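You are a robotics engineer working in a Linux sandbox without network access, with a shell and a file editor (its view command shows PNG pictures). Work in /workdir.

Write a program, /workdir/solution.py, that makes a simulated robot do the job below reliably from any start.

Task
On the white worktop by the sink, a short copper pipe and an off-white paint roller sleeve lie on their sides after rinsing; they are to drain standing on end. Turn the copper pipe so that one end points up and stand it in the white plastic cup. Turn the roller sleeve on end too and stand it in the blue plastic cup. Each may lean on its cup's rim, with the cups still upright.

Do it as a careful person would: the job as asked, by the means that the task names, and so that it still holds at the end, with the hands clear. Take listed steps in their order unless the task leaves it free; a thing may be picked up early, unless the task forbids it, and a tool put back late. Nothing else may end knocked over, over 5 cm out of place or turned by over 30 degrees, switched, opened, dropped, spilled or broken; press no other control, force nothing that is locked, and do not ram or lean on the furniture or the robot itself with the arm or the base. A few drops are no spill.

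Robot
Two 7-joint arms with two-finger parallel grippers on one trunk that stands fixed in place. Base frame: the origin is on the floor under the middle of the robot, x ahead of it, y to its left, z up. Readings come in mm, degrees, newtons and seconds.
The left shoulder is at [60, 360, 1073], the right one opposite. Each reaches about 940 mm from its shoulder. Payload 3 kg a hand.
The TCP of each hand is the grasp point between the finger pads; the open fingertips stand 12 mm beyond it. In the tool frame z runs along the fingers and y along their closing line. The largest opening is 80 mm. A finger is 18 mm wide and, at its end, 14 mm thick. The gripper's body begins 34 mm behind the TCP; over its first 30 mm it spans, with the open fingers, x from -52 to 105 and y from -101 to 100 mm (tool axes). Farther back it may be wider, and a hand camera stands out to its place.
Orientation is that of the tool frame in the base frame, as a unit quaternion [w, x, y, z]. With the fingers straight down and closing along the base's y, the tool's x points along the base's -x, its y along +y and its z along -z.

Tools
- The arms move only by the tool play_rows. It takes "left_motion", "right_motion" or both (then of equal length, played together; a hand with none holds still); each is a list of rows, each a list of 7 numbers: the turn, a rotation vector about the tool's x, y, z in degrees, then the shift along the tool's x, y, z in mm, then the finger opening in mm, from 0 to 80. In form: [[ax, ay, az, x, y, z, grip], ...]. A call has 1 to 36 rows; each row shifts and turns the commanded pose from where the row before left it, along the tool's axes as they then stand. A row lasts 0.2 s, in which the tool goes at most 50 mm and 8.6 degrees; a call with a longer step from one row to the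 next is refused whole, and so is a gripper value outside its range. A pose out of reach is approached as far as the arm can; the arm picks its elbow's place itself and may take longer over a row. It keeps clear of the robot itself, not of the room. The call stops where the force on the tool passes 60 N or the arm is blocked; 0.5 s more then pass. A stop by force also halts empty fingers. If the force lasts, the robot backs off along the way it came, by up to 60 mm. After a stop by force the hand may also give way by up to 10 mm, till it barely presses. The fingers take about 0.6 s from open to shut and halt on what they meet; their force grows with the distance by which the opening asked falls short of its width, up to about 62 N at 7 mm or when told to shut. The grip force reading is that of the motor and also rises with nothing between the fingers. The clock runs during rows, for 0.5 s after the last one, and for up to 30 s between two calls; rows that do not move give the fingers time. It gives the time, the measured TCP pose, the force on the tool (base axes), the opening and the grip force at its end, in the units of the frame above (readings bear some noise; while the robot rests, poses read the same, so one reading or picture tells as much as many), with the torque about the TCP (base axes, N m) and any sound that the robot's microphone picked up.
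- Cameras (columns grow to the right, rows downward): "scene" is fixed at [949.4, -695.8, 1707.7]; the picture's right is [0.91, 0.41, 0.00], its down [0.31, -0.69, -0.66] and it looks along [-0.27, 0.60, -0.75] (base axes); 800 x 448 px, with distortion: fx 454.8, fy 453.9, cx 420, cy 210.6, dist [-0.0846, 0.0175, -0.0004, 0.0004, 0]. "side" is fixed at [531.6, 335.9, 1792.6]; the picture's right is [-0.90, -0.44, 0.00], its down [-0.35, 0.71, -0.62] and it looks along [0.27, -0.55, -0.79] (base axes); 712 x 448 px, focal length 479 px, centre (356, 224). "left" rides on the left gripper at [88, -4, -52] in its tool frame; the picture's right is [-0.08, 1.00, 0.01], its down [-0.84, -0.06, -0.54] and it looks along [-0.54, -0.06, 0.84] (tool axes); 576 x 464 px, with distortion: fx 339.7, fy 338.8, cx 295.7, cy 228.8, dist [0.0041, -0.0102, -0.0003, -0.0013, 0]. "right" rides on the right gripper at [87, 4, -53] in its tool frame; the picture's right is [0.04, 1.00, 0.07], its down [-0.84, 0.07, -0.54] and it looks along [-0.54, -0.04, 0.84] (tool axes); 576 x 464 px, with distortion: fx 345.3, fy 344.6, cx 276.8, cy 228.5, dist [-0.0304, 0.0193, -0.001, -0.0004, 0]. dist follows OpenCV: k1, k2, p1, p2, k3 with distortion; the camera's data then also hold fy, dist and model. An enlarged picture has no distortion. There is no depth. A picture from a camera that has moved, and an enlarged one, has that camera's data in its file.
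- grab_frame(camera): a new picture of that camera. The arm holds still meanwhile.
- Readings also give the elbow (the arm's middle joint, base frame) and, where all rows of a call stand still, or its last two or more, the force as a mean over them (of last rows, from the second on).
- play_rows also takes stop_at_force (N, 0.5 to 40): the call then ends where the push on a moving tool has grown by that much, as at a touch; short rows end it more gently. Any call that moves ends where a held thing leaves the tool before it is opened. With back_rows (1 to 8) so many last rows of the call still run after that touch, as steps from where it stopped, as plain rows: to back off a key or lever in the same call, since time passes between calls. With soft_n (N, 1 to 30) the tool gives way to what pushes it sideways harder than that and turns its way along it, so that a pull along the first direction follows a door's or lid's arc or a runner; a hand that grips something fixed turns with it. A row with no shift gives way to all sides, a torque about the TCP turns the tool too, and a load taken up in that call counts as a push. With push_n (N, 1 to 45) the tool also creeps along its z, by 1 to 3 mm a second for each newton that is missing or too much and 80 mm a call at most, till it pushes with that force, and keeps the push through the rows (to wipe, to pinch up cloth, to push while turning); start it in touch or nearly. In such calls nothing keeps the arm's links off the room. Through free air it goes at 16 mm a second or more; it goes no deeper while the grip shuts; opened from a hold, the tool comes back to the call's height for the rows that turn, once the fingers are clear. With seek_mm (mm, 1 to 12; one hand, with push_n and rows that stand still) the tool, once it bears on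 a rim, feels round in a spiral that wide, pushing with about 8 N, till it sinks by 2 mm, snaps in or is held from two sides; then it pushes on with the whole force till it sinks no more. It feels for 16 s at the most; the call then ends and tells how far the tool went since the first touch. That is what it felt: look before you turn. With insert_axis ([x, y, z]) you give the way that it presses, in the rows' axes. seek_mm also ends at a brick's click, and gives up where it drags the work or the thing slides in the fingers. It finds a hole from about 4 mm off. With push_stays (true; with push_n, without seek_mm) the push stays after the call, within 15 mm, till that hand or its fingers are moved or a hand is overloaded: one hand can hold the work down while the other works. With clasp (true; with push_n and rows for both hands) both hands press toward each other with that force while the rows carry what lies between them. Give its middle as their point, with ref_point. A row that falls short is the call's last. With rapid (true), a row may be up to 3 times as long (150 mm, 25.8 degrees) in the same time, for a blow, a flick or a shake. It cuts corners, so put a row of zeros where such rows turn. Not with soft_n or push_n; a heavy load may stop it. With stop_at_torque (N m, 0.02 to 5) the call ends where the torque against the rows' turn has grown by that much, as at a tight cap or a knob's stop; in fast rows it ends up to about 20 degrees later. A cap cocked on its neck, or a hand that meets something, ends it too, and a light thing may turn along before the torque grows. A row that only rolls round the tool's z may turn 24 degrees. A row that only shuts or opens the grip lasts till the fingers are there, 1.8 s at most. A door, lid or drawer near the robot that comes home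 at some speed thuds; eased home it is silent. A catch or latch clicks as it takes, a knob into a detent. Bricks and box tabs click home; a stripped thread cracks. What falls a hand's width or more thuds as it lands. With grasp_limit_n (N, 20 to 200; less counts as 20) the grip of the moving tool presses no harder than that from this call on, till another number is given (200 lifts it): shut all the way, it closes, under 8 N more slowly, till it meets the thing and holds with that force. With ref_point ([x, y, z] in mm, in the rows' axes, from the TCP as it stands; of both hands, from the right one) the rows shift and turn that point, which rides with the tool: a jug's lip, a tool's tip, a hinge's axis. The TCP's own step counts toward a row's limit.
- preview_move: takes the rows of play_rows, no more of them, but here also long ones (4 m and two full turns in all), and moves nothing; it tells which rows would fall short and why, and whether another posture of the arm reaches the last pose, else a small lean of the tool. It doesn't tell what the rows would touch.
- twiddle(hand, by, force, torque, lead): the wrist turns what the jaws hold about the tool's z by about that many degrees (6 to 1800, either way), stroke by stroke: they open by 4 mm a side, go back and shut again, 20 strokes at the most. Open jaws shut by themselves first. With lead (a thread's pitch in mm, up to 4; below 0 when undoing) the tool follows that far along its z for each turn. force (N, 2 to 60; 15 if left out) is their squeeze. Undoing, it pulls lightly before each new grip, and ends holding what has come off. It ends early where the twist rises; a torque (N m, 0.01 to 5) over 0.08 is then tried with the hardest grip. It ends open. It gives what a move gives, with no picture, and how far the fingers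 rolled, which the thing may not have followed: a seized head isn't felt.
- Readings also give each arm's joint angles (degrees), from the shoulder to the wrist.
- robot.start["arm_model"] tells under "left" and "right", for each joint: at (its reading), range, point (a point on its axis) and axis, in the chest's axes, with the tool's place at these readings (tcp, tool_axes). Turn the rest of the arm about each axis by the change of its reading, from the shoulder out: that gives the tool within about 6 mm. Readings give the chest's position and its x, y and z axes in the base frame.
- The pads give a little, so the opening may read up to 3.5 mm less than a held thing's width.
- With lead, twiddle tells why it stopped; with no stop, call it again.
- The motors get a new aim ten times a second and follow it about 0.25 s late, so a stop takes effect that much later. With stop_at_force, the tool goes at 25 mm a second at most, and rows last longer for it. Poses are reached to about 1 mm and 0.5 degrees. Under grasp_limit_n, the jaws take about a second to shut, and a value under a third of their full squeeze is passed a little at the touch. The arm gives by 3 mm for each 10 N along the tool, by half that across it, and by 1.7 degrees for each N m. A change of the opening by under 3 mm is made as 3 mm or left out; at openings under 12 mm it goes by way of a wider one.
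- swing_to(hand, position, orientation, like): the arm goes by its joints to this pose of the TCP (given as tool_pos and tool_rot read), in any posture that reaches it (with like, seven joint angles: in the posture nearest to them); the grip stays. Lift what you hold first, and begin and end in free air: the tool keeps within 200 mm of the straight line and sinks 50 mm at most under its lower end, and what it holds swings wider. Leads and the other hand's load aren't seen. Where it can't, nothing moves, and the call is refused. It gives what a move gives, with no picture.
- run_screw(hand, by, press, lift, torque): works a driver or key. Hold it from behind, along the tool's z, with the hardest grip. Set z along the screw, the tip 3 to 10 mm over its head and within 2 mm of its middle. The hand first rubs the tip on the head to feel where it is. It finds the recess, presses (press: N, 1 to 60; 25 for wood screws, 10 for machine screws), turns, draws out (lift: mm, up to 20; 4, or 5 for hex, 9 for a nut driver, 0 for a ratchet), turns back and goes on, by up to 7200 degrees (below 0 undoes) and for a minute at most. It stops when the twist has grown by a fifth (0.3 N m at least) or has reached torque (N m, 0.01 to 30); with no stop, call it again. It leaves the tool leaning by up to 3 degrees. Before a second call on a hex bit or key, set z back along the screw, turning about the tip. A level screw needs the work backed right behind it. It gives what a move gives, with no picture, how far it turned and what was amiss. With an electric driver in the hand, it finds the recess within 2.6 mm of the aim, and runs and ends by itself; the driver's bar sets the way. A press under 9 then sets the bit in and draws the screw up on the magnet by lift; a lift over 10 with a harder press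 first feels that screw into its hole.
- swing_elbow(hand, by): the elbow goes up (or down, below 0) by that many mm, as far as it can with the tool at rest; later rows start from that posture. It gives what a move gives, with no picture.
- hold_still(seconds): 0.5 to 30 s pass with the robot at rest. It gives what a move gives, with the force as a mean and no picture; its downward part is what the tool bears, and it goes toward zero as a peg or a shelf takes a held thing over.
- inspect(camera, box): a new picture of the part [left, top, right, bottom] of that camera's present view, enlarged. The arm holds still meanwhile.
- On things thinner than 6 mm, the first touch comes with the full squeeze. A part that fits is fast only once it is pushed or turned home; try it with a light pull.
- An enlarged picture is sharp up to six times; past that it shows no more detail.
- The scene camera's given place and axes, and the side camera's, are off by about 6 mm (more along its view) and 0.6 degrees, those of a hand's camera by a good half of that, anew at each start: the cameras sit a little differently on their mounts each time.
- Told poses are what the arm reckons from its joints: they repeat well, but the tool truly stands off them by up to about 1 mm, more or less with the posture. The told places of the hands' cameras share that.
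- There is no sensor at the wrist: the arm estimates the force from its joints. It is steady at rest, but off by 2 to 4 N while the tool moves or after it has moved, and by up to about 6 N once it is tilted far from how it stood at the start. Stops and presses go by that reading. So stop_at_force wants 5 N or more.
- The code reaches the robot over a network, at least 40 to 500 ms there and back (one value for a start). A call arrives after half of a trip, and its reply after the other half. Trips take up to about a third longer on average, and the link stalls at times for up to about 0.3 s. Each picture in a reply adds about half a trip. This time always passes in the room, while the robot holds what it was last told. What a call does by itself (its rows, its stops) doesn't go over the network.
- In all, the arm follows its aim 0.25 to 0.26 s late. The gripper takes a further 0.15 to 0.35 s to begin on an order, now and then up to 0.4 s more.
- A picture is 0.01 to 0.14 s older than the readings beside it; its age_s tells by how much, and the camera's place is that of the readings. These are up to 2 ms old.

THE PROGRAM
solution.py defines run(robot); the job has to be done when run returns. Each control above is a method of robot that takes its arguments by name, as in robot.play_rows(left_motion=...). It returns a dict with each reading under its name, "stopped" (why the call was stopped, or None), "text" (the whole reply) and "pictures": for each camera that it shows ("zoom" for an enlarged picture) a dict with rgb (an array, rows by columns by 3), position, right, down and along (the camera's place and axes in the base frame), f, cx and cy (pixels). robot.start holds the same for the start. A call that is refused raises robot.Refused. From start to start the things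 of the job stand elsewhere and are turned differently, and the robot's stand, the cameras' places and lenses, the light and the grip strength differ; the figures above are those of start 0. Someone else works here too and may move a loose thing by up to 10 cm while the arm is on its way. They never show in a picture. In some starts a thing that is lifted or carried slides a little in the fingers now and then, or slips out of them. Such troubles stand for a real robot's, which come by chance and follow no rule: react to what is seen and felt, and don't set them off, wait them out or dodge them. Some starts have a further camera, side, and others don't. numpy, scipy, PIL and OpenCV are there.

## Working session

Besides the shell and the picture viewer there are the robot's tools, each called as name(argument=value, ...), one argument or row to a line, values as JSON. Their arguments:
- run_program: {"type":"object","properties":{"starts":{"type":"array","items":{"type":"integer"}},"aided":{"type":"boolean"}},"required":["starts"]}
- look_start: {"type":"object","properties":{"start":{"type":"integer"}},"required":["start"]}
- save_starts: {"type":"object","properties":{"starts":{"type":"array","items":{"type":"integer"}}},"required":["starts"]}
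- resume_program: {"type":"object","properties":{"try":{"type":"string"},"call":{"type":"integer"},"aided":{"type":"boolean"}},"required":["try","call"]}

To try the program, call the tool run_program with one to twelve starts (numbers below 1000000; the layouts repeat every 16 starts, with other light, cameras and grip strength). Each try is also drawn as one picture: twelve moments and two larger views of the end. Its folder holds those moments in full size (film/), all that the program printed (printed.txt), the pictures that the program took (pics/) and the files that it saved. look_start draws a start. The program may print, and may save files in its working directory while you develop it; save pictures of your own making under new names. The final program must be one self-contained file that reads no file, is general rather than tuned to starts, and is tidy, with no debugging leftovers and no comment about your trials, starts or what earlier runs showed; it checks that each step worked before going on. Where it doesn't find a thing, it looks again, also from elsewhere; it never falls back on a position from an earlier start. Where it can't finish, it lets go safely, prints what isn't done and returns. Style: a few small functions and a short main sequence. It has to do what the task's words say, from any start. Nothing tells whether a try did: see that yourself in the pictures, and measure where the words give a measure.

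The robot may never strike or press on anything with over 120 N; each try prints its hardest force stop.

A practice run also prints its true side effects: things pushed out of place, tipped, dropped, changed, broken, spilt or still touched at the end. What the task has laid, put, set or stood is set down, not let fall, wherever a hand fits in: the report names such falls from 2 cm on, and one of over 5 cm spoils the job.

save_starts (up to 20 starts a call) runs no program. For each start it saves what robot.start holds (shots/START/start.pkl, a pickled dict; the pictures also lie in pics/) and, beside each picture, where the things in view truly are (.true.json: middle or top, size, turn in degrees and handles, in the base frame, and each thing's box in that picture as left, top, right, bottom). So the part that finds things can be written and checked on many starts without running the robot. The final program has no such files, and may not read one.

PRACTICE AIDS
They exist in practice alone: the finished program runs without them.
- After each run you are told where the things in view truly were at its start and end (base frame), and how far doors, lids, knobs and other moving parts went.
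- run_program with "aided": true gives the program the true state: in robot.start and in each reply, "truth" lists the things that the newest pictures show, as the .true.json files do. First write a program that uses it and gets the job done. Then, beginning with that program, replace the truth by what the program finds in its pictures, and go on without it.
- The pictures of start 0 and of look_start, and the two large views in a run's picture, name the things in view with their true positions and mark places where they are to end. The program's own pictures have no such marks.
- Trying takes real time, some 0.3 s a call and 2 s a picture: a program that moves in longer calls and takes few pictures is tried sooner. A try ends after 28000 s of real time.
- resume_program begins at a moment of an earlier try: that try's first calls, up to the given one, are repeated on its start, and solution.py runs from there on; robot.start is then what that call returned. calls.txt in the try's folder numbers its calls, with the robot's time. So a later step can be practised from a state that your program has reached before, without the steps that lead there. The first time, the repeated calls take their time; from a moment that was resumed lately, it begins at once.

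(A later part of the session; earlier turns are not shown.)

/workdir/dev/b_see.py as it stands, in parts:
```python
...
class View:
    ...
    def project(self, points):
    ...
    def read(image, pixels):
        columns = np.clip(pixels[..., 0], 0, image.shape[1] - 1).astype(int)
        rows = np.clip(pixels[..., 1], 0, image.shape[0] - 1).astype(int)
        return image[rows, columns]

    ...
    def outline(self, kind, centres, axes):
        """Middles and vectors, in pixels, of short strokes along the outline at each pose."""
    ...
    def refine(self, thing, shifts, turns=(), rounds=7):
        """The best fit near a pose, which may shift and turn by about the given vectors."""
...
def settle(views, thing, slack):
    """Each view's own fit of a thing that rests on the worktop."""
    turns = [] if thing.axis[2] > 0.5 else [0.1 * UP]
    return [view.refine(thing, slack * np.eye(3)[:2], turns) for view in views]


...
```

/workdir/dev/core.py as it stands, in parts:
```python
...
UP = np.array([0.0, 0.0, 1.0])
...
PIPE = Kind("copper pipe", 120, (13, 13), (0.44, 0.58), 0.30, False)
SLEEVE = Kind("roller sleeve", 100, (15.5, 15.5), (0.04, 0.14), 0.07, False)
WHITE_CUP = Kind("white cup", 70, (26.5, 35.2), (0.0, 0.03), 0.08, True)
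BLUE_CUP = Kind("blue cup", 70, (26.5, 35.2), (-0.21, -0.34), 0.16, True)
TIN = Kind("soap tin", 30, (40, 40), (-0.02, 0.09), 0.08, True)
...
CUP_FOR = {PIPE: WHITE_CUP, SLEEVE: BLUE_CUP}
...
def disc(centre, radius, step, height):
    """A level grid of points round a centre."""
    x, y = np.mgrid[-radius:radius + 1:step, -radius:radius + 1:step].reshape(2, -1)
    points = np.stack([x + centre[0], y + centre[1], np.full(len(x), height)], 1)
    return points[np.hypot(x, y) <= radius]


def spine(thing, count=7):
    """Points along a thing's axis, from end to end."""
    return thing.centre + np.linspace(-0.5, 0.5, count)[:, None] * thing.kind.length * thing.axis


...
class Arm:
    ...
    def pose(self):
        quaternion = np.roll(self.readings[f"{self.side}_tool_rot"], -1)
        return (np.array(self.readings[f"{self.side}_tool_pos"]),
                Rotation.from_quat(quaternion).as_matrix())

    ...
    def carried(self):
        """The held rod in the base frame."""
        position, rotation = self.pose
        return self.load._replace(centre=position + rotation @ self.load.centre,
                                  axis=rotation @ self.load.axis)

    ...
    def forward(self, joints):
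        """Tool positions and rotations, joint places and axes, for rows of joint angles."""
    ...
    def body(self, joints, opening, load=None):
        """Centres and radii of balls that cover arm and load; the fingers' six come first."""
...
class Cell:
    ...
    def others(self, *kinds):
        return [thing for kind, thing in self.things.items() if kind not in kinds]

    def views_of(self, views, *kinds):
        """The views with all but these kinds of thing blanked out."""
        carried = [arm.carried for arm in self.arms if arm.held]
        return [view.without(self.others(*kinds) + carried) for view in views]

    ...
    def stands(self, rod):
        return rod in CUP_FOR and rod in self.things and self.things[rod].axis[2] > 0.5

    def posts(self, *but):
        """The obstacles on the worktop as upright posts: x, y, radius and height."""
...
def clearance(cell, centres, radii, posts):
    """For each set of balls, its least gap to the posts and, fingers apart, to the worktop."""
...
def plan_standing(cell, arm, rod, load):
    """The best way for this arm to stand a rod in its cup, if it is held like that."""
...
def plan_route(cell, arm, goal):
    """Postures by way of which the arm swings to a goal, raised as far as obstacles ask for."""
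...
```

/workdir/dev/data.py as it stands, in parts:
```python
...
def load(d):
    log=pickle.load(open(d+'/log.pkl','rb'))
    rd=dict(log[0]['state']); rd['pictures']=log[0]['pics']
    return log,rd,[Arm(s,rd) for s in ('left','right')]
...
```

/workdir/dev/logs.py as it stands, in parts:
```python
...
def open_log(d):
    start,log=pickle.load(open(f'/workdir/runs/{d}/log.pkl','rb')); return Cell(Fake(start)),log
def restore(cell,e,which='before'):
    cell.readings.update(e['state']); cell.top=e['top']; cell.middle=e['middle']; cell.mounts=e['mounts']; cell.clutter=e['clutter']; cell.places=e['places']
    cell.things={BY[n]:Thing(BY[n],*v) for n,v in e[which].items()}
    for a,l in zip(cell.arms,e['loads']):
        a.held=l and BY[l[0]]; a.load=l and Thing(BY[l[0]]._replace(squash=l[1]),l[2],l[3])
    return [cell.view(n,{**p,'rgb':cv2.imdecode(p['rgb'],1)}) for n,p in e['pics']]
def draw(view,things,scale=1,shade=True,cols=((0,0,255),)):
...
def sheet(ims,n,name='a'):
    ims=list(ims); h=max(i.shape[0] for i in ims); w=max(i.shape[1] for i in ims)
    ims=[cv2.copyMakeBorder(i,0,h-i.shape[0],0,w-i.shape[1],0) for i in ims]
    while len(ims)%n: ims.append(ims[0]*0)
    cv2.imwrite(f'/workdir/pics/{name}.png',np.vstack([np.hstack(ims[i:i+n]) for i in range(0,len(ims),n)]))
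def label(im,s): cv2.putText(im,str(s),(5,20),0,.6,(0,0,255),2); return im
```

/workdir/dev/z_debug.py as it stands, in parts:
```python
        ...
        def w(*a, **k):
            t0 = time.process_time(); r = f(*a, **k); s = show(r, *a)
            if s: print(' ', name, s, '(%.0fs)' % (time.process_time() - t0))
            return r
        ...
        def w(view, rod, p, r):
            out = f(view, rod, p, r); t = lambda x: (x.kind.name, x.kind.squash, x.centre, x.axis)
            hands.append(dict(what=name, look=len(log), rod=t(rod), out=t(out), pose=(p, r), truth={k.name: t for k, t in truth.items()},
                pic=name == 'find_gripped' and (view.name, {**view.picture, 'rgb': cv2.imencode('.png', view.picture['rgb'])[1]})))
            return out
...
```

View /workdir/pics/a.png

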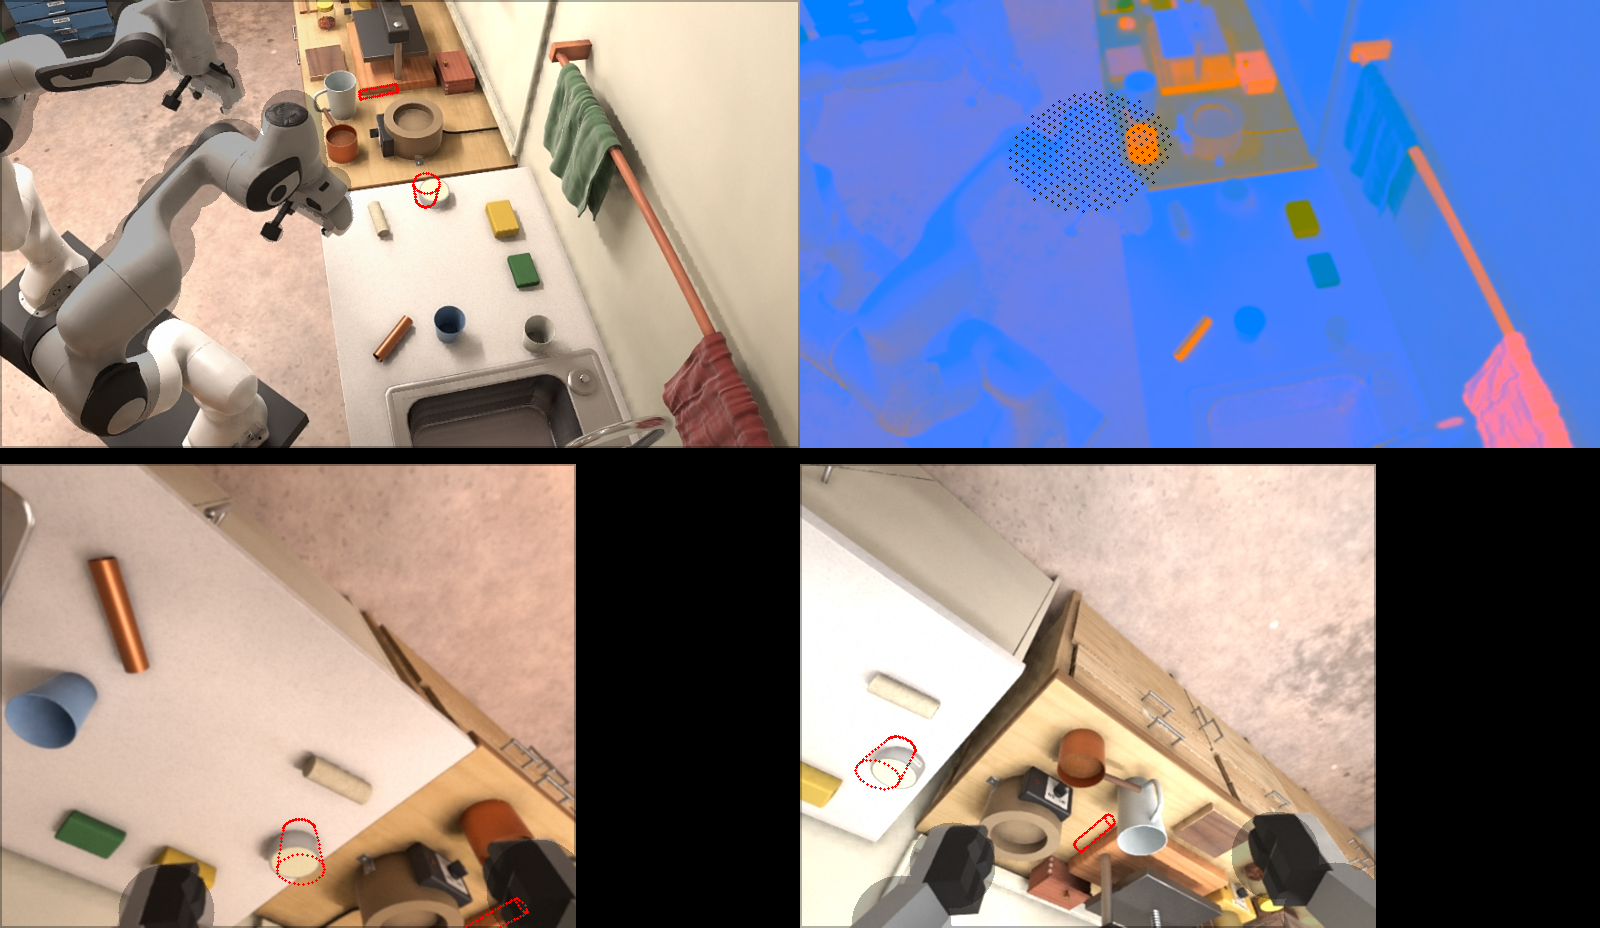

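```bash
cd /workdir && cat > /tmp/v.py <<'EOF'
exec(open('/workdir/dev/logs.py').read())
import json
N={'copper ferrule pipe':PIPE,'mini roller sleeve':SLEEVE,'white mixing cup':WHITE_CUP,'blue mixing cup':BLUE_CUP,'open soap paste tin':TIN}
for s in range(20):
    st=pickle.load(open(f'shots/{s}/start.pkl','rb')); T={}
    for f in glob.glob(f'shots/{s}/pics/*.true.json'):
        tr=json.load(open(f))
        for t in (tr['things'] if isinstance(tr,dict) else tr):
            if t['name'] in N: T[N[t['name']]]=np.array(t['centre'])
    c=np.array(list(T.values())); m=(c.min(0)+c.max(0))/2
    o=[]
    for n in ('scene','side'):
        p=st['pictures'][n]; a=p['position']+p['along']*(900-p['position'][2])/p['along'][2]; o+=[(a-m)[:2].round(),p['position'].round()]
    print(s,m[:2].round(),*o)
EOF
python3 /tmp/v.py
```

```text
0 [826. -94.] [-163.   43.] [ 949. -696. 1708.] [  14. -198.] [ 532.  336. 1793.]
1 [779.   8.] [-246. -190.] [ 920.  522. 1659.] [-141. -346.] [ 723. 1333. 1882.]
2 [818.  32.] [-238. -238.] [ 957.  396. 1731.] [ 80. 155.] [ 662. -626. 1674.]
3 [ 518. -626.] [-291.   44.] [1068.   96. 1609.] [ 45. 268.] [  248. -1229.  1609.]
4 [ 758. -120.] [-171. -232.] [ 732.  478. 1607.] [-184.  237.] [ 827. -745. 1607.]
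5 [ 786. -106.] [-311. -178.] [1004.  516. 1530.] [-142.  287.] [ 847. -711. 1530.]
6 [ 620. -427.] [-370.  -28.] [1221.  -27. 1514.] [-172. -352.] [ 863.  633. 1680.]
7 [804. 100.] [-183. -212.] [ 878.  719. 1556.] [-128.  148.] [ 797. -688. 2041.]
8 [758.  63.] [-224. -289.] [ 823.  631. 1614.] [-213.  128.] [ 950. -470. 1613.]
9 [739.   1.] [-145.  122.] [ 861. -599. 1582.] [-273. -247.] [ 886.  561. 1582.]
10 [800.  50.] [-240.   19.] [1022. -582. 1618.] [-245. -268.] [ 990.  335. 1741.]
11 [ 692. -600.] [-333.  -65.] [ 964.  110. 1654.] [-49. 111.] [  415. -1044.  1788.]
12 [813.  30.] [-269.  124.] [ 900. -677. 1559.] [   1. -420.] [ 393.  888. 1749.]
13 [ 782. -118.] [-59.  71.] [ 715. -858. 2120.] [ -27. -230.] [ 863.  312. 1833.]
14 [822. -86.] [-276. -290.] [ 916.  594. 1591.] [-265.  155.] [ 993. -589. 1658.]
15 [834. -92.] [-148. -237.] [ 875.  359. 1745.] [-160.   25.] [ 789. -616. 1784.]
16 [826. -94.] [-178.  169.] [ 964. -814. 1546.] [-252. -331.] [1057.  568. 1527.]
17 [779.   8.] [-161.  237.] [ 762. -643. 1573.] [-148. -261.] [ 830.  588. 1573.]
18 [818.  32.] [-101.  253.] [ 817. -614. 1616.] [-160. -239.] [ 856.  582. 1615.]
19 [ 518. -626.] [147. 214.] [ -81. -925. 2156.] [-148.  -61.] [ 617.   40. 1871.]
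```

```bash
cd /workdir && cat > dev/show.py <<'EOF'
# usage: show.py run look look ...
exec(open('/workdir/dev/logs.py').read())
cell,log=open_log(sys.argv[1]); ims=[]
for i in map(int,sys.argv[2:]):
    v=restore(cell,log[i],'after')
    ims+=[label(draw(w,cell.others()+[a.carried for a in cell.arms if a.held]),f'{i} {w.name}') for w in v]
sheet(ims,len(v) if len(v)<4 else 3)
EOF
python3 dev/show.py 014_start20 9 11
```

```text
(no output)
```

View /workdir/pics/a.png

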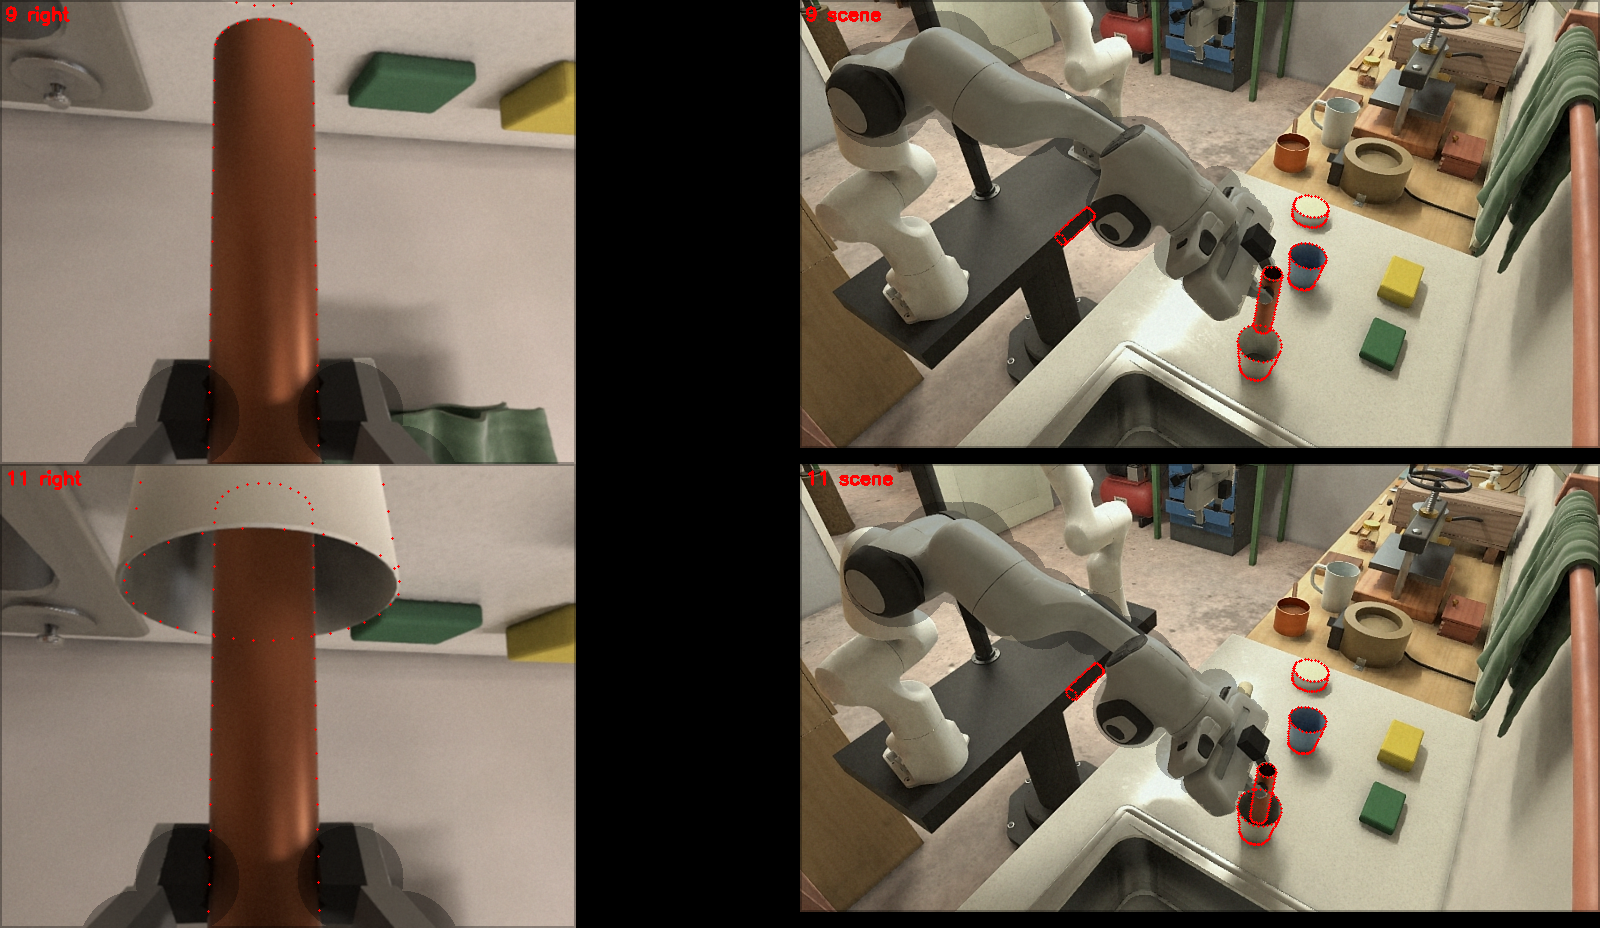

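```bash
cd /workdir && cat > /tmp/v.py <<'EOF'
exec(open('/workdir/dev/logs.py').read())
for d in sorted(glob.glob('runs/014_*')):
    if d.endswith('19'): continue
    cell,log=open_log(d[5:]); n=0
    for i,e in enumerate(log):
        if not any(e['loads']) or n>3: continue
        views=restore(cell,e,'before'); a=[a for a in cell.arms if a.held][0]; tip=spine(a.carried)[-1]; k=CUP_FOR[a.held]
        if abs(a.carried.axis[2])<.9: continue
        h=tip[2]-cell.top; cup=cell.things[k]; vs=cell.views_of(views,k)
        if h<60:
            n+=1
            f=settle(vs,cup,5); g=vs[0].refine(cup,np.diag([4,4,2]))
            print(d[-2:],i,k.name,'in  ',' '.join('%.2f/%.2f'%(x.match,x.seen) for x in f+[g]),g.thing.centre-cup.centre, vs[0].read(vs[0].tint,vs[0].project(cup.centre+20*UP+22*a.pose[1][:,1])))
        elif h>100:
            n+=1; cup=cup._replace(centre=cup.centre+70*UP); f=settle(vs,cup,5); g=vs[0].refine(cup,np.diag([4,4,2]))
            print(d[-2:],i,k.name,'none',' '.join('%.2f/%.2f'%(x.match,x.seen) for x in f+[g]))
EOF
python3 /tmp/v.py
```

```text
16 6 white cup none 0.04/0.66 0.12/0.80 0.04/0.66
16 8 white cup in   0.37/0.69 0.41/0.64 0.56/0.65 [-3.73  0.64  1.64] [-0.    0.01]
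16 14 blue cup none 0.00/0.53 0.09/0.67 0.00/0.54
16 16 blue cup in   0.21/0.58 0.40/0.71 0.24/0.58 [-1.98 -0.24  0.66] [-0.08 -0.29]
17 3 white cup none 0.03/0.45 0.10/0.86 0.03/0.50
17 5 white cup in   0.29/0.47 0.34/0.79 0.54/0.49 [-4.61  1.53  1.8 ] [0.03 0.1 ]
17 14 blue cup none 0.01/0.69 0.06/0.57 0.02/0.67
17 16 blue cup in   0.61/0.69 0.55/0.70 0.66/0.65 [-1.78  0.72  0.75] [-0.22 -0.32]
18 6 white cup none 0.03/0.43 0.26/0.56 0.03/0.43
18 8 white cup in   0.33/0.43 0.39/0.48 0.44/0.42 [-1.88 -2.1   1.52] [-0.01  0.  ]
18 14 blue cup none 0.00/0.52 0.06/0.81 0.00/0.52
18 16 blue cup in   0.38/0.59 0.40/0.83 0.47/0.60 [-0.28 -0.3   1.51] [-0.21 -0.32]
20 9 white cup none 0.06/0.47 0.08/0.75 0.04/0.49
20 11 white cup in   0.41/0.46 0.24/0.81 0.45/0.46 [-1.14 -1.06  0.61] [0.04 0.09]
20 12 white cup none 0.04/0.48 0.08/0.77 0.06/0.48
20 14 white cup in   0.39/0.47 0.23/0.86 0.42/0.47 [-1.2  -1.21  0.77] [0.03 0.07]
21 3 white cup none 0.08/0.39 0.11/0.87 0.08/0.39
21 5 white cup in   0.37/0.24 0.33/0.83 0.38/0.24 [ 0.57 -0.75  0.25] [-0.01 -0.  ]
21 11 blue cup none 0.01/0.68 -0.00/0.33 0.01/0.72
21 13 blue cup in   0.63/0.71 0.29/0.29 0.63/0.71 [-0.75  0.81  0.39] [-0.18 -0.33]
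22 9 white cup none 0.01/0.35 0.16/0.88 0.01/0.35
22 11 white cup in   0.37/0.37 0.42/0.81 0.41/0.36 [ 0.77 -0.62  2.18] [ 0.01 -0.01]
22 16 blue cup none 0.05/0.67 0.06/0.90 0.06/0.67
22 18 blue cup in   0.32/0.69 0.65/0.83 0.51/0.69 [-1.36  0.27  2.47] [-0.18 -0.24]
23 6 white cup none 0.01/0.36 0.13/0.50 0.01/0.38
23 8 white cup in   0.38/0.36 0.36/0.45 0.39/0.36 [-0.69 -0.3  -0.36] [0.04 0.08]
23 14 blue cup none 0.00/0.62 0.18/0.54 0.01/0.62
23 16 blue cup in   0.63/0.46 0.25/0.25 0.63/0.46 [-1.38 -0.78  0.05] [-0.2  -0.31]
```

```bash
cd /workdir && tail -9 runs/014_start23/out.txt | cut -c1-150; cat > /tmp/v.py <<'EOF'
exec(open('/workdir/dev/logs.py').read())
cell,log=open_log('014_start23')
v=restore(cell,log[13],'after'); a=[a for a in cell.arms if a.held][0]
pl=plan_standing(cell,a,a.held,a.load); print(np.degrees(a.joints),np.degrees(pl.joints),log[14]['state']['left_joint angles'])
q=a.joints
for j in plan_route(cell,a,pl.joints):
    path=np.linspace(q,j,6); q=j
    print(np.degrees(j),a.forward(j)[0],clearance(cell,*a.body(path,a.opening,a.load),cell.posts()))
print([l.strip() for l in open('runs/014_start23/calls.txt') if 188<float(l.split()[1])<205])
print(log[13]['state']['right_joint angles'], log[14]['truth']['soap tin'], log[13]['truth']['soap tin'])
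ims=[draw(v[1],cell.others())]
v=restore(cell,log[14],'after'); ims+=[draw(v[1],cell.others())]
sheet(ims,2)
EOF
python3 /tmp/v.py
```

```text
   look16 215.4 bl 2 | wh? 0 | so? 71 | co^ 1 | held (33,20) 26deg sq0.64 err 1.0 tilt 90/89
  lower -0.1 top -0.2 (0s)
  go_into_cup True score 1 [ 24.  49. -22.  54. -36.  57.  76.] (6s)
   look17 229.8 bl 2 | wh 1 | so? 71 | co^ 1 | ro?^ 1
   look18 249.6 bl 2 | wh 1 | so? 71 | co^ 0 | ro^ 3
   look19 272.8 bl 2 | wh 1 | so? 71 | co^ 0 | ro^ 2
Done: the copper pipe stands in the white cup.
Done: the roller sleeve stands in the blue cup.
cpu 119
[ -62.6   56.4   87.7  121.6  -58.4   36.5 -185. ] [ 23.56  49.33 -21.65  54.03 -35.55  57.05  75.8 ] [22.7, 49.1, -20.2, 53.9, -36.9, 57.2, 75.9]
[ -48.24   40.22   69.48  110.34  -54.59   39.93 -141.53] [[ 714.66  193.09 1005.62]] [106.07  83.86  66.85  55.91  47.5   29.23]
[-33.88  39.04  51.25  99.08 -50.78  43.35 -98.07] [[768.9  247.16 975.  ]] [ 29.23   9.67  -0.67  -8.51 -14.47 -13.89]
[-19.52  37.87  33.03  87.81 -46.97  46.78 -54.6 ] [[817.29 299.16 989.01]] [-13.89  -8.9  -13.39 -17.5  -17.5  -12.96]
[ -5.16  36.69  14.8   76.55 -43.16  50.2  -11.13] [[ 857.63  333.75 1055.74]] [-12.96  -5.25   4.1   15.02  27.46  41.41]
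[  9.2   35.51  -3.42  65.29 -39.36  53.63  32.33] [[ 879.76  337.51 1171.31]] [ 41.41  56.91  73.95  82.04  93.65 176.15]
[ 23.56  49.33 -21.65  54.03 -35.55  57.05  75.8 ] [[ 903.37  290.15 1115.39]] [176.15  89.45  71.53  57.19  46.9   39.  ]
['82 190.4 s play_rows', '83 190.5 s grab_frame', '84 190.8 s grab_frame', '85 194.7 s swing_to', '86 196.5 s swing_to', '87 198.4 s swing_to', '88 200.3 s swing_to', '89 202.2 s swing_to', '90 204.0 s swing_to', '91 204.2 s grab_frame', '92 204.4 s grab_frame']
[0.6, -34.9, -0.5, 134.9, -0.2, 80.1, 0.2] {'name': 'open soap paste tin', 'centre': [809.0, 317.0, 929.0], 'size': [81.0, 81.0, 30.0], 'yaw': -158.0, 'tilt': 0, 'foot_top_z': [914.0, 944.0]} {'name': 'open soap paste tin', 'centre': [791.0, 251.0, 929.0], 'size': [81.0, 81.0, 30.0], 'yaw': 174.0, 'tilt': 0, 'foot_top_z': [914.0, 944.0]}
```

View /workdir/pics/a.png

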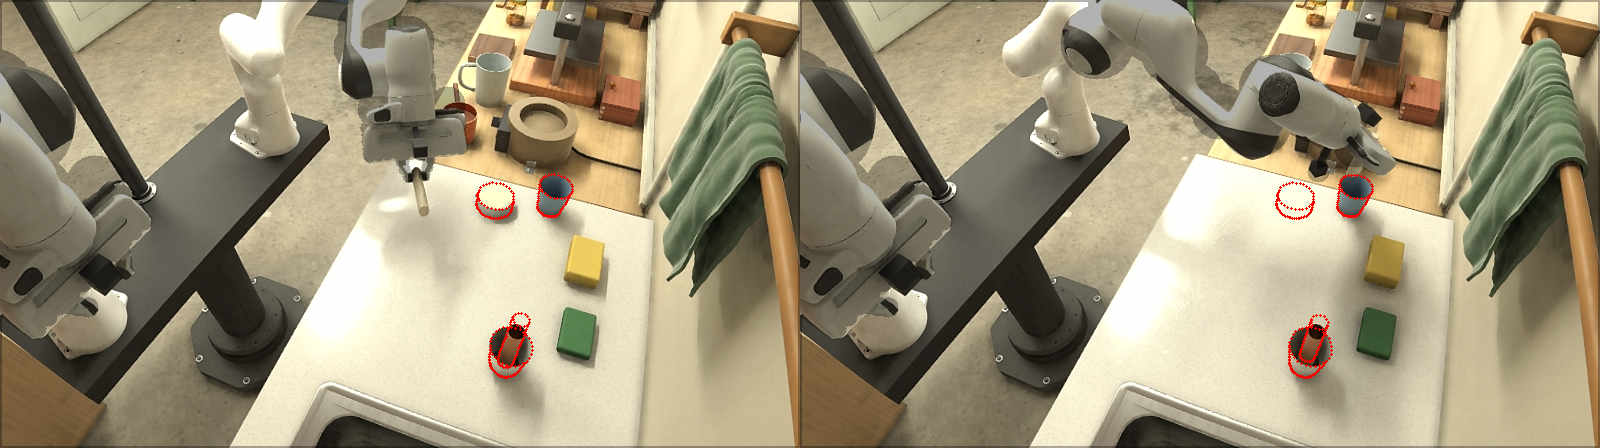

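```bash
cd /workdir && cat > /tmp/v.py <<'EOF'
import json,glob,numpy as np
for s in (7,0):
    T={}
    for f in glob.glob(f'shots/{s}/pics/*.true.json')+glob.glob(f'shots/{s+16}/pics/*.true.json'):
        tr=json.load(open(f))
        for t in (tr['things'] if isinstance(tr,dict) else tr): T[t['name']]=t
    print('==',s)
    for n,t in T.items(): print({k:v for k,v in t.items() if k in('name','centre','size','yaw','top','foot_top_z')}.values().__repr__()[13:-2].replace('.0',''))
names={}
for f in glob.glob(f'shots/*/pics/*.true.json'):
    tr=json.load(open(f))
    for t in (tr['things'] if isinstance(tr,dict) else tr): names.setdefault(t['name'],set()).add(int(f.split('/')[1])%16)
print({n:len(v) for n,v in names.items()})
EOF
python3 /tmp/v.py
```

```text
== 7
'copper ferrule pipe', [683, -3, 927], [120, 26, 26], -147, [914, 940]
'white mixing cup', [936, -94, 949], [72, 70, 70], -56, [914, 984]
'mini roller sleeve', [672, 113, 930], [100, 31, 31], -57, [914, 945]
'blue mixing cup', [907, 295, 949], [72, 70, 70], 94, [914, 984]
== 0
'copper ferrule pipe', [774, -120, 926], [120, 26, 26], -96, [913, 939]
'white mixing cup', [975, -325, 948], [72, 70, 70], -171, [913, 983]
'mini roller sleeve', [677, 49, 928], [100, 31, 31], -26, [913, 944]
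'blue mixing cup', [883, 20, 948], [72, 70, 70], -109, [913, 983]
'open soap paste tin', [796, 137, 928], [81, 81, 30], 148, [913, 943]
{'copper ferrule pipe': 16, 'white mixing cup': 16, 'mini roller sleeve': 16, 'blue mixing cup': 16, 'open soap paste tin': 8, 'copper hide glue kettle': 3, 'green hand towel': 1}
```

```bash
cd /workdir && python3 - <<'EOF'
import cv2,numpy as np
ims=[cv2.imread(f'shots/{s}/pics/000_{c}.png') for s,c in ((13,'scene'),(7,'side'),(7,'scene'),(0,'side'))]
ims=[cv2.resize(i,(800,448)) for i in ims]
cv2.imwrite('pics/a.png',np.vstack([np.hstack(ims[:2]),np.hstack(ims[2:])]))
EOF
```

```text
(no output)
```

View /workdir/pics/a.png

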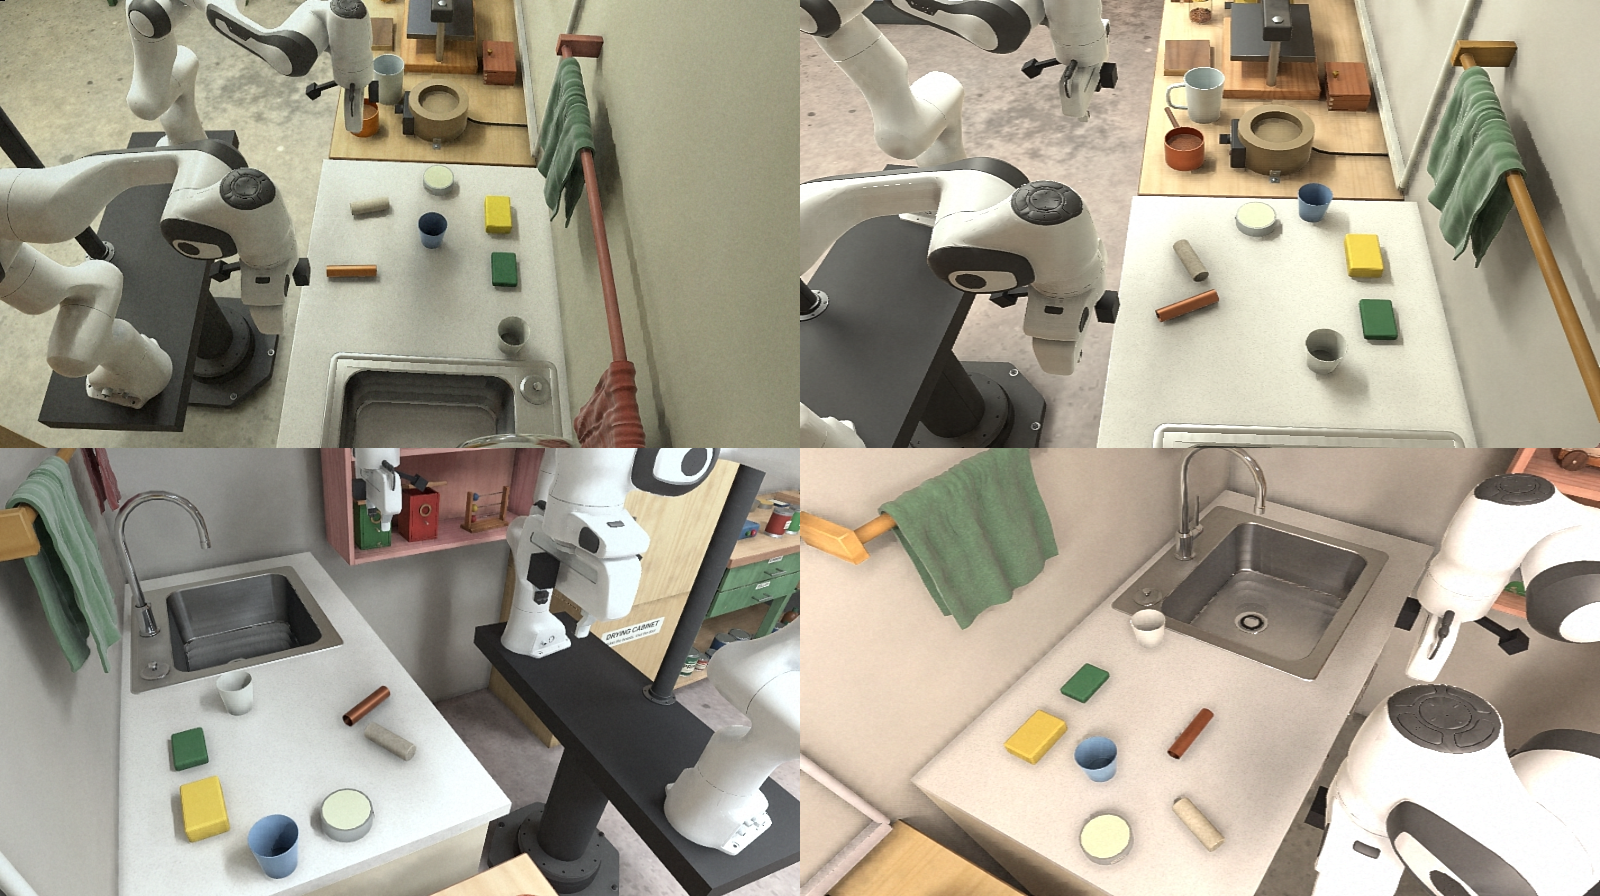

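```bash
cd /workdir && cat > /tmp/v.py <<'EOF'
exec(open('/workdir/dev/logs.py').read())
for d in sorted(glob.glob('runs/014_*'))[:3]:
    cell,log=open_log(d[5:]); R={}; L={}
    for i,e in enumerate(log[:20]):
        for v in restore(cell,e,'after'):
            r,g,b=np.log(v.picture['rgb'].astype(np.float32)+10).transpose(2,0,1); raw=np.dstack([r-g,(r+g)/2-b,(r+g+b)/3])
            px=v.project(disc(cell.middle,240,12,cell.top)); s=v.read(raw,px)[v.read(v.free,px)>0]
            if len(s)>20:
                m=np.median(s,0); R.setdefault(v.name,[]).append('%d,%d,%d'%tuple(m*(100,100,10)))
                for k,t in cell.things.items():
                    mid,_=v.outline(t.kind,t.centre[None],t.axis[None]); ins=.7*mid[0]+.3*v.project(t.centre); fr=v.read(v.free,ins)>0
                    if fr.mean()>.5: L.setdefault(k.name+'^'*int(cell.stands(k)),[]).append(np.percentile(v.read(raw,ins)[fr,2]-m[2],30))
    for n in R: print(d[-2:],n,' '.join(R[n][:14]))
    print({k:np.percentile(x,[0,10,50,100]) for k,x in L.items()})
EOF
python3 /tmp/v.py
```

```text
16 right -2,3,53 -1,3,54 -2,3,53 -2,3,53 -2,3,54 -1,3,54 -1,4,54 -2,4,54
16 scene 0,6,54 0,6,53 0,6,54 0,5,54 0,6,53 0,5,54 0,5,54 0,6,54 0,6,53 0,6,54 0,5,54 0,6,54 0,5,54 0,6,54
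16 left 3,2,51 3,1,51 3,2,52 3,2,52 3,6,47 1,3,46 -3,2,47 3,6,47 2,3,46 -2,2,47
{'blue cup': array([-0.9 , -0.9 , -0.85, -0.4 ]), 'copper pipe': array([-1.1 , -1.03, -0.96, -0.83]), 'roller sleeve': array([-0.93, -0.89, -0.45, -0.09]), 'white cup': array([-1.35, -1.22, -1.05, -0.16]), 'soap tin': array([-0.42, -0.41, -0.33,  0.17]), 'copper pipe^': array([-1.43, -1.33, -1.21, -1.1 ])}
17 left 16,23,54 17,24,54 5,18,54 21,28,51 21,28,51 21,29,52 21,28,50 17,25,53 19,25,53 18,24,54 18,25,53 18,25,53 19,25,53 19,26,53
17 scene 8,11,53 8,11,53 8,11,53 8,11,53 8,11,53 9,12,52 8,11,53 8,10,54 9,11,52 9,12,52 9,11,53 9,11,52 9,12,52 9,11,53
17 right 9,18,53 9,18,54 9,18,54 9,18,53
{'white cup': array([-1.46, -1.37, -1.23, -0.65]), 'copper pipe': array([-1.23, -1.22, -1.19, -1.18]), 'blue cup': array([-1.06, -1.04, -0.89, -0.31]), 'soap tin': array([-0.49, -0.32, -0.27, -0.15]), 'roller sleeve': array([-0.92, -0.71, -0.57, -0.18]), 'copper pipe^': array([-1.44, -1.41, -1.21, -0.78]), 'roller sleeve^': array([-1.11, -1.04, -0.99, -0.34])}
18 right 2,12,52 3,12,51 2,12,52 3,13,52 3,13,51 3,13,52 5,24,43 3,15,52 6,26,43 2,13,52 2,13,52 2,13,52 2,13,52 2,13,52
18 scene -1,12,54 -1,12,54 -1,12,54 -1,12,54 -1,12,54 -1,12,54 -1,12,54 -1,12,54 -1,13,54 -1,12,54 -1,12,54 0,13,54 0,13,53 0,12,53
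18 left 13,24,52 13,23,53 13,23,52 13,24,52 13,24,53 13,24,51 12,23,47 14,25,52 13,24,52 9,22,54 13,24,52 9,22,54
{'blue cup': array([-1.74, -1.55, -1.28, -0.59]), 'copper pipe': array([-1.22, -1.19, -1.15, -0.99]), 'white cup': array([-1.13, -1.09, -0.72, -0.21]), 'soap tin': array([-0.48, -0.47, -0.43, -0.03]), 'roller sleeve': array([-0.98, -0.93, -0.81, -0.24]), 'copper pipe^': array([-1.42, -1.38, -1.32, -0.06]), 'roller sleeve^': array([-1.23, -0.97, -0.64, -0.23])}
```

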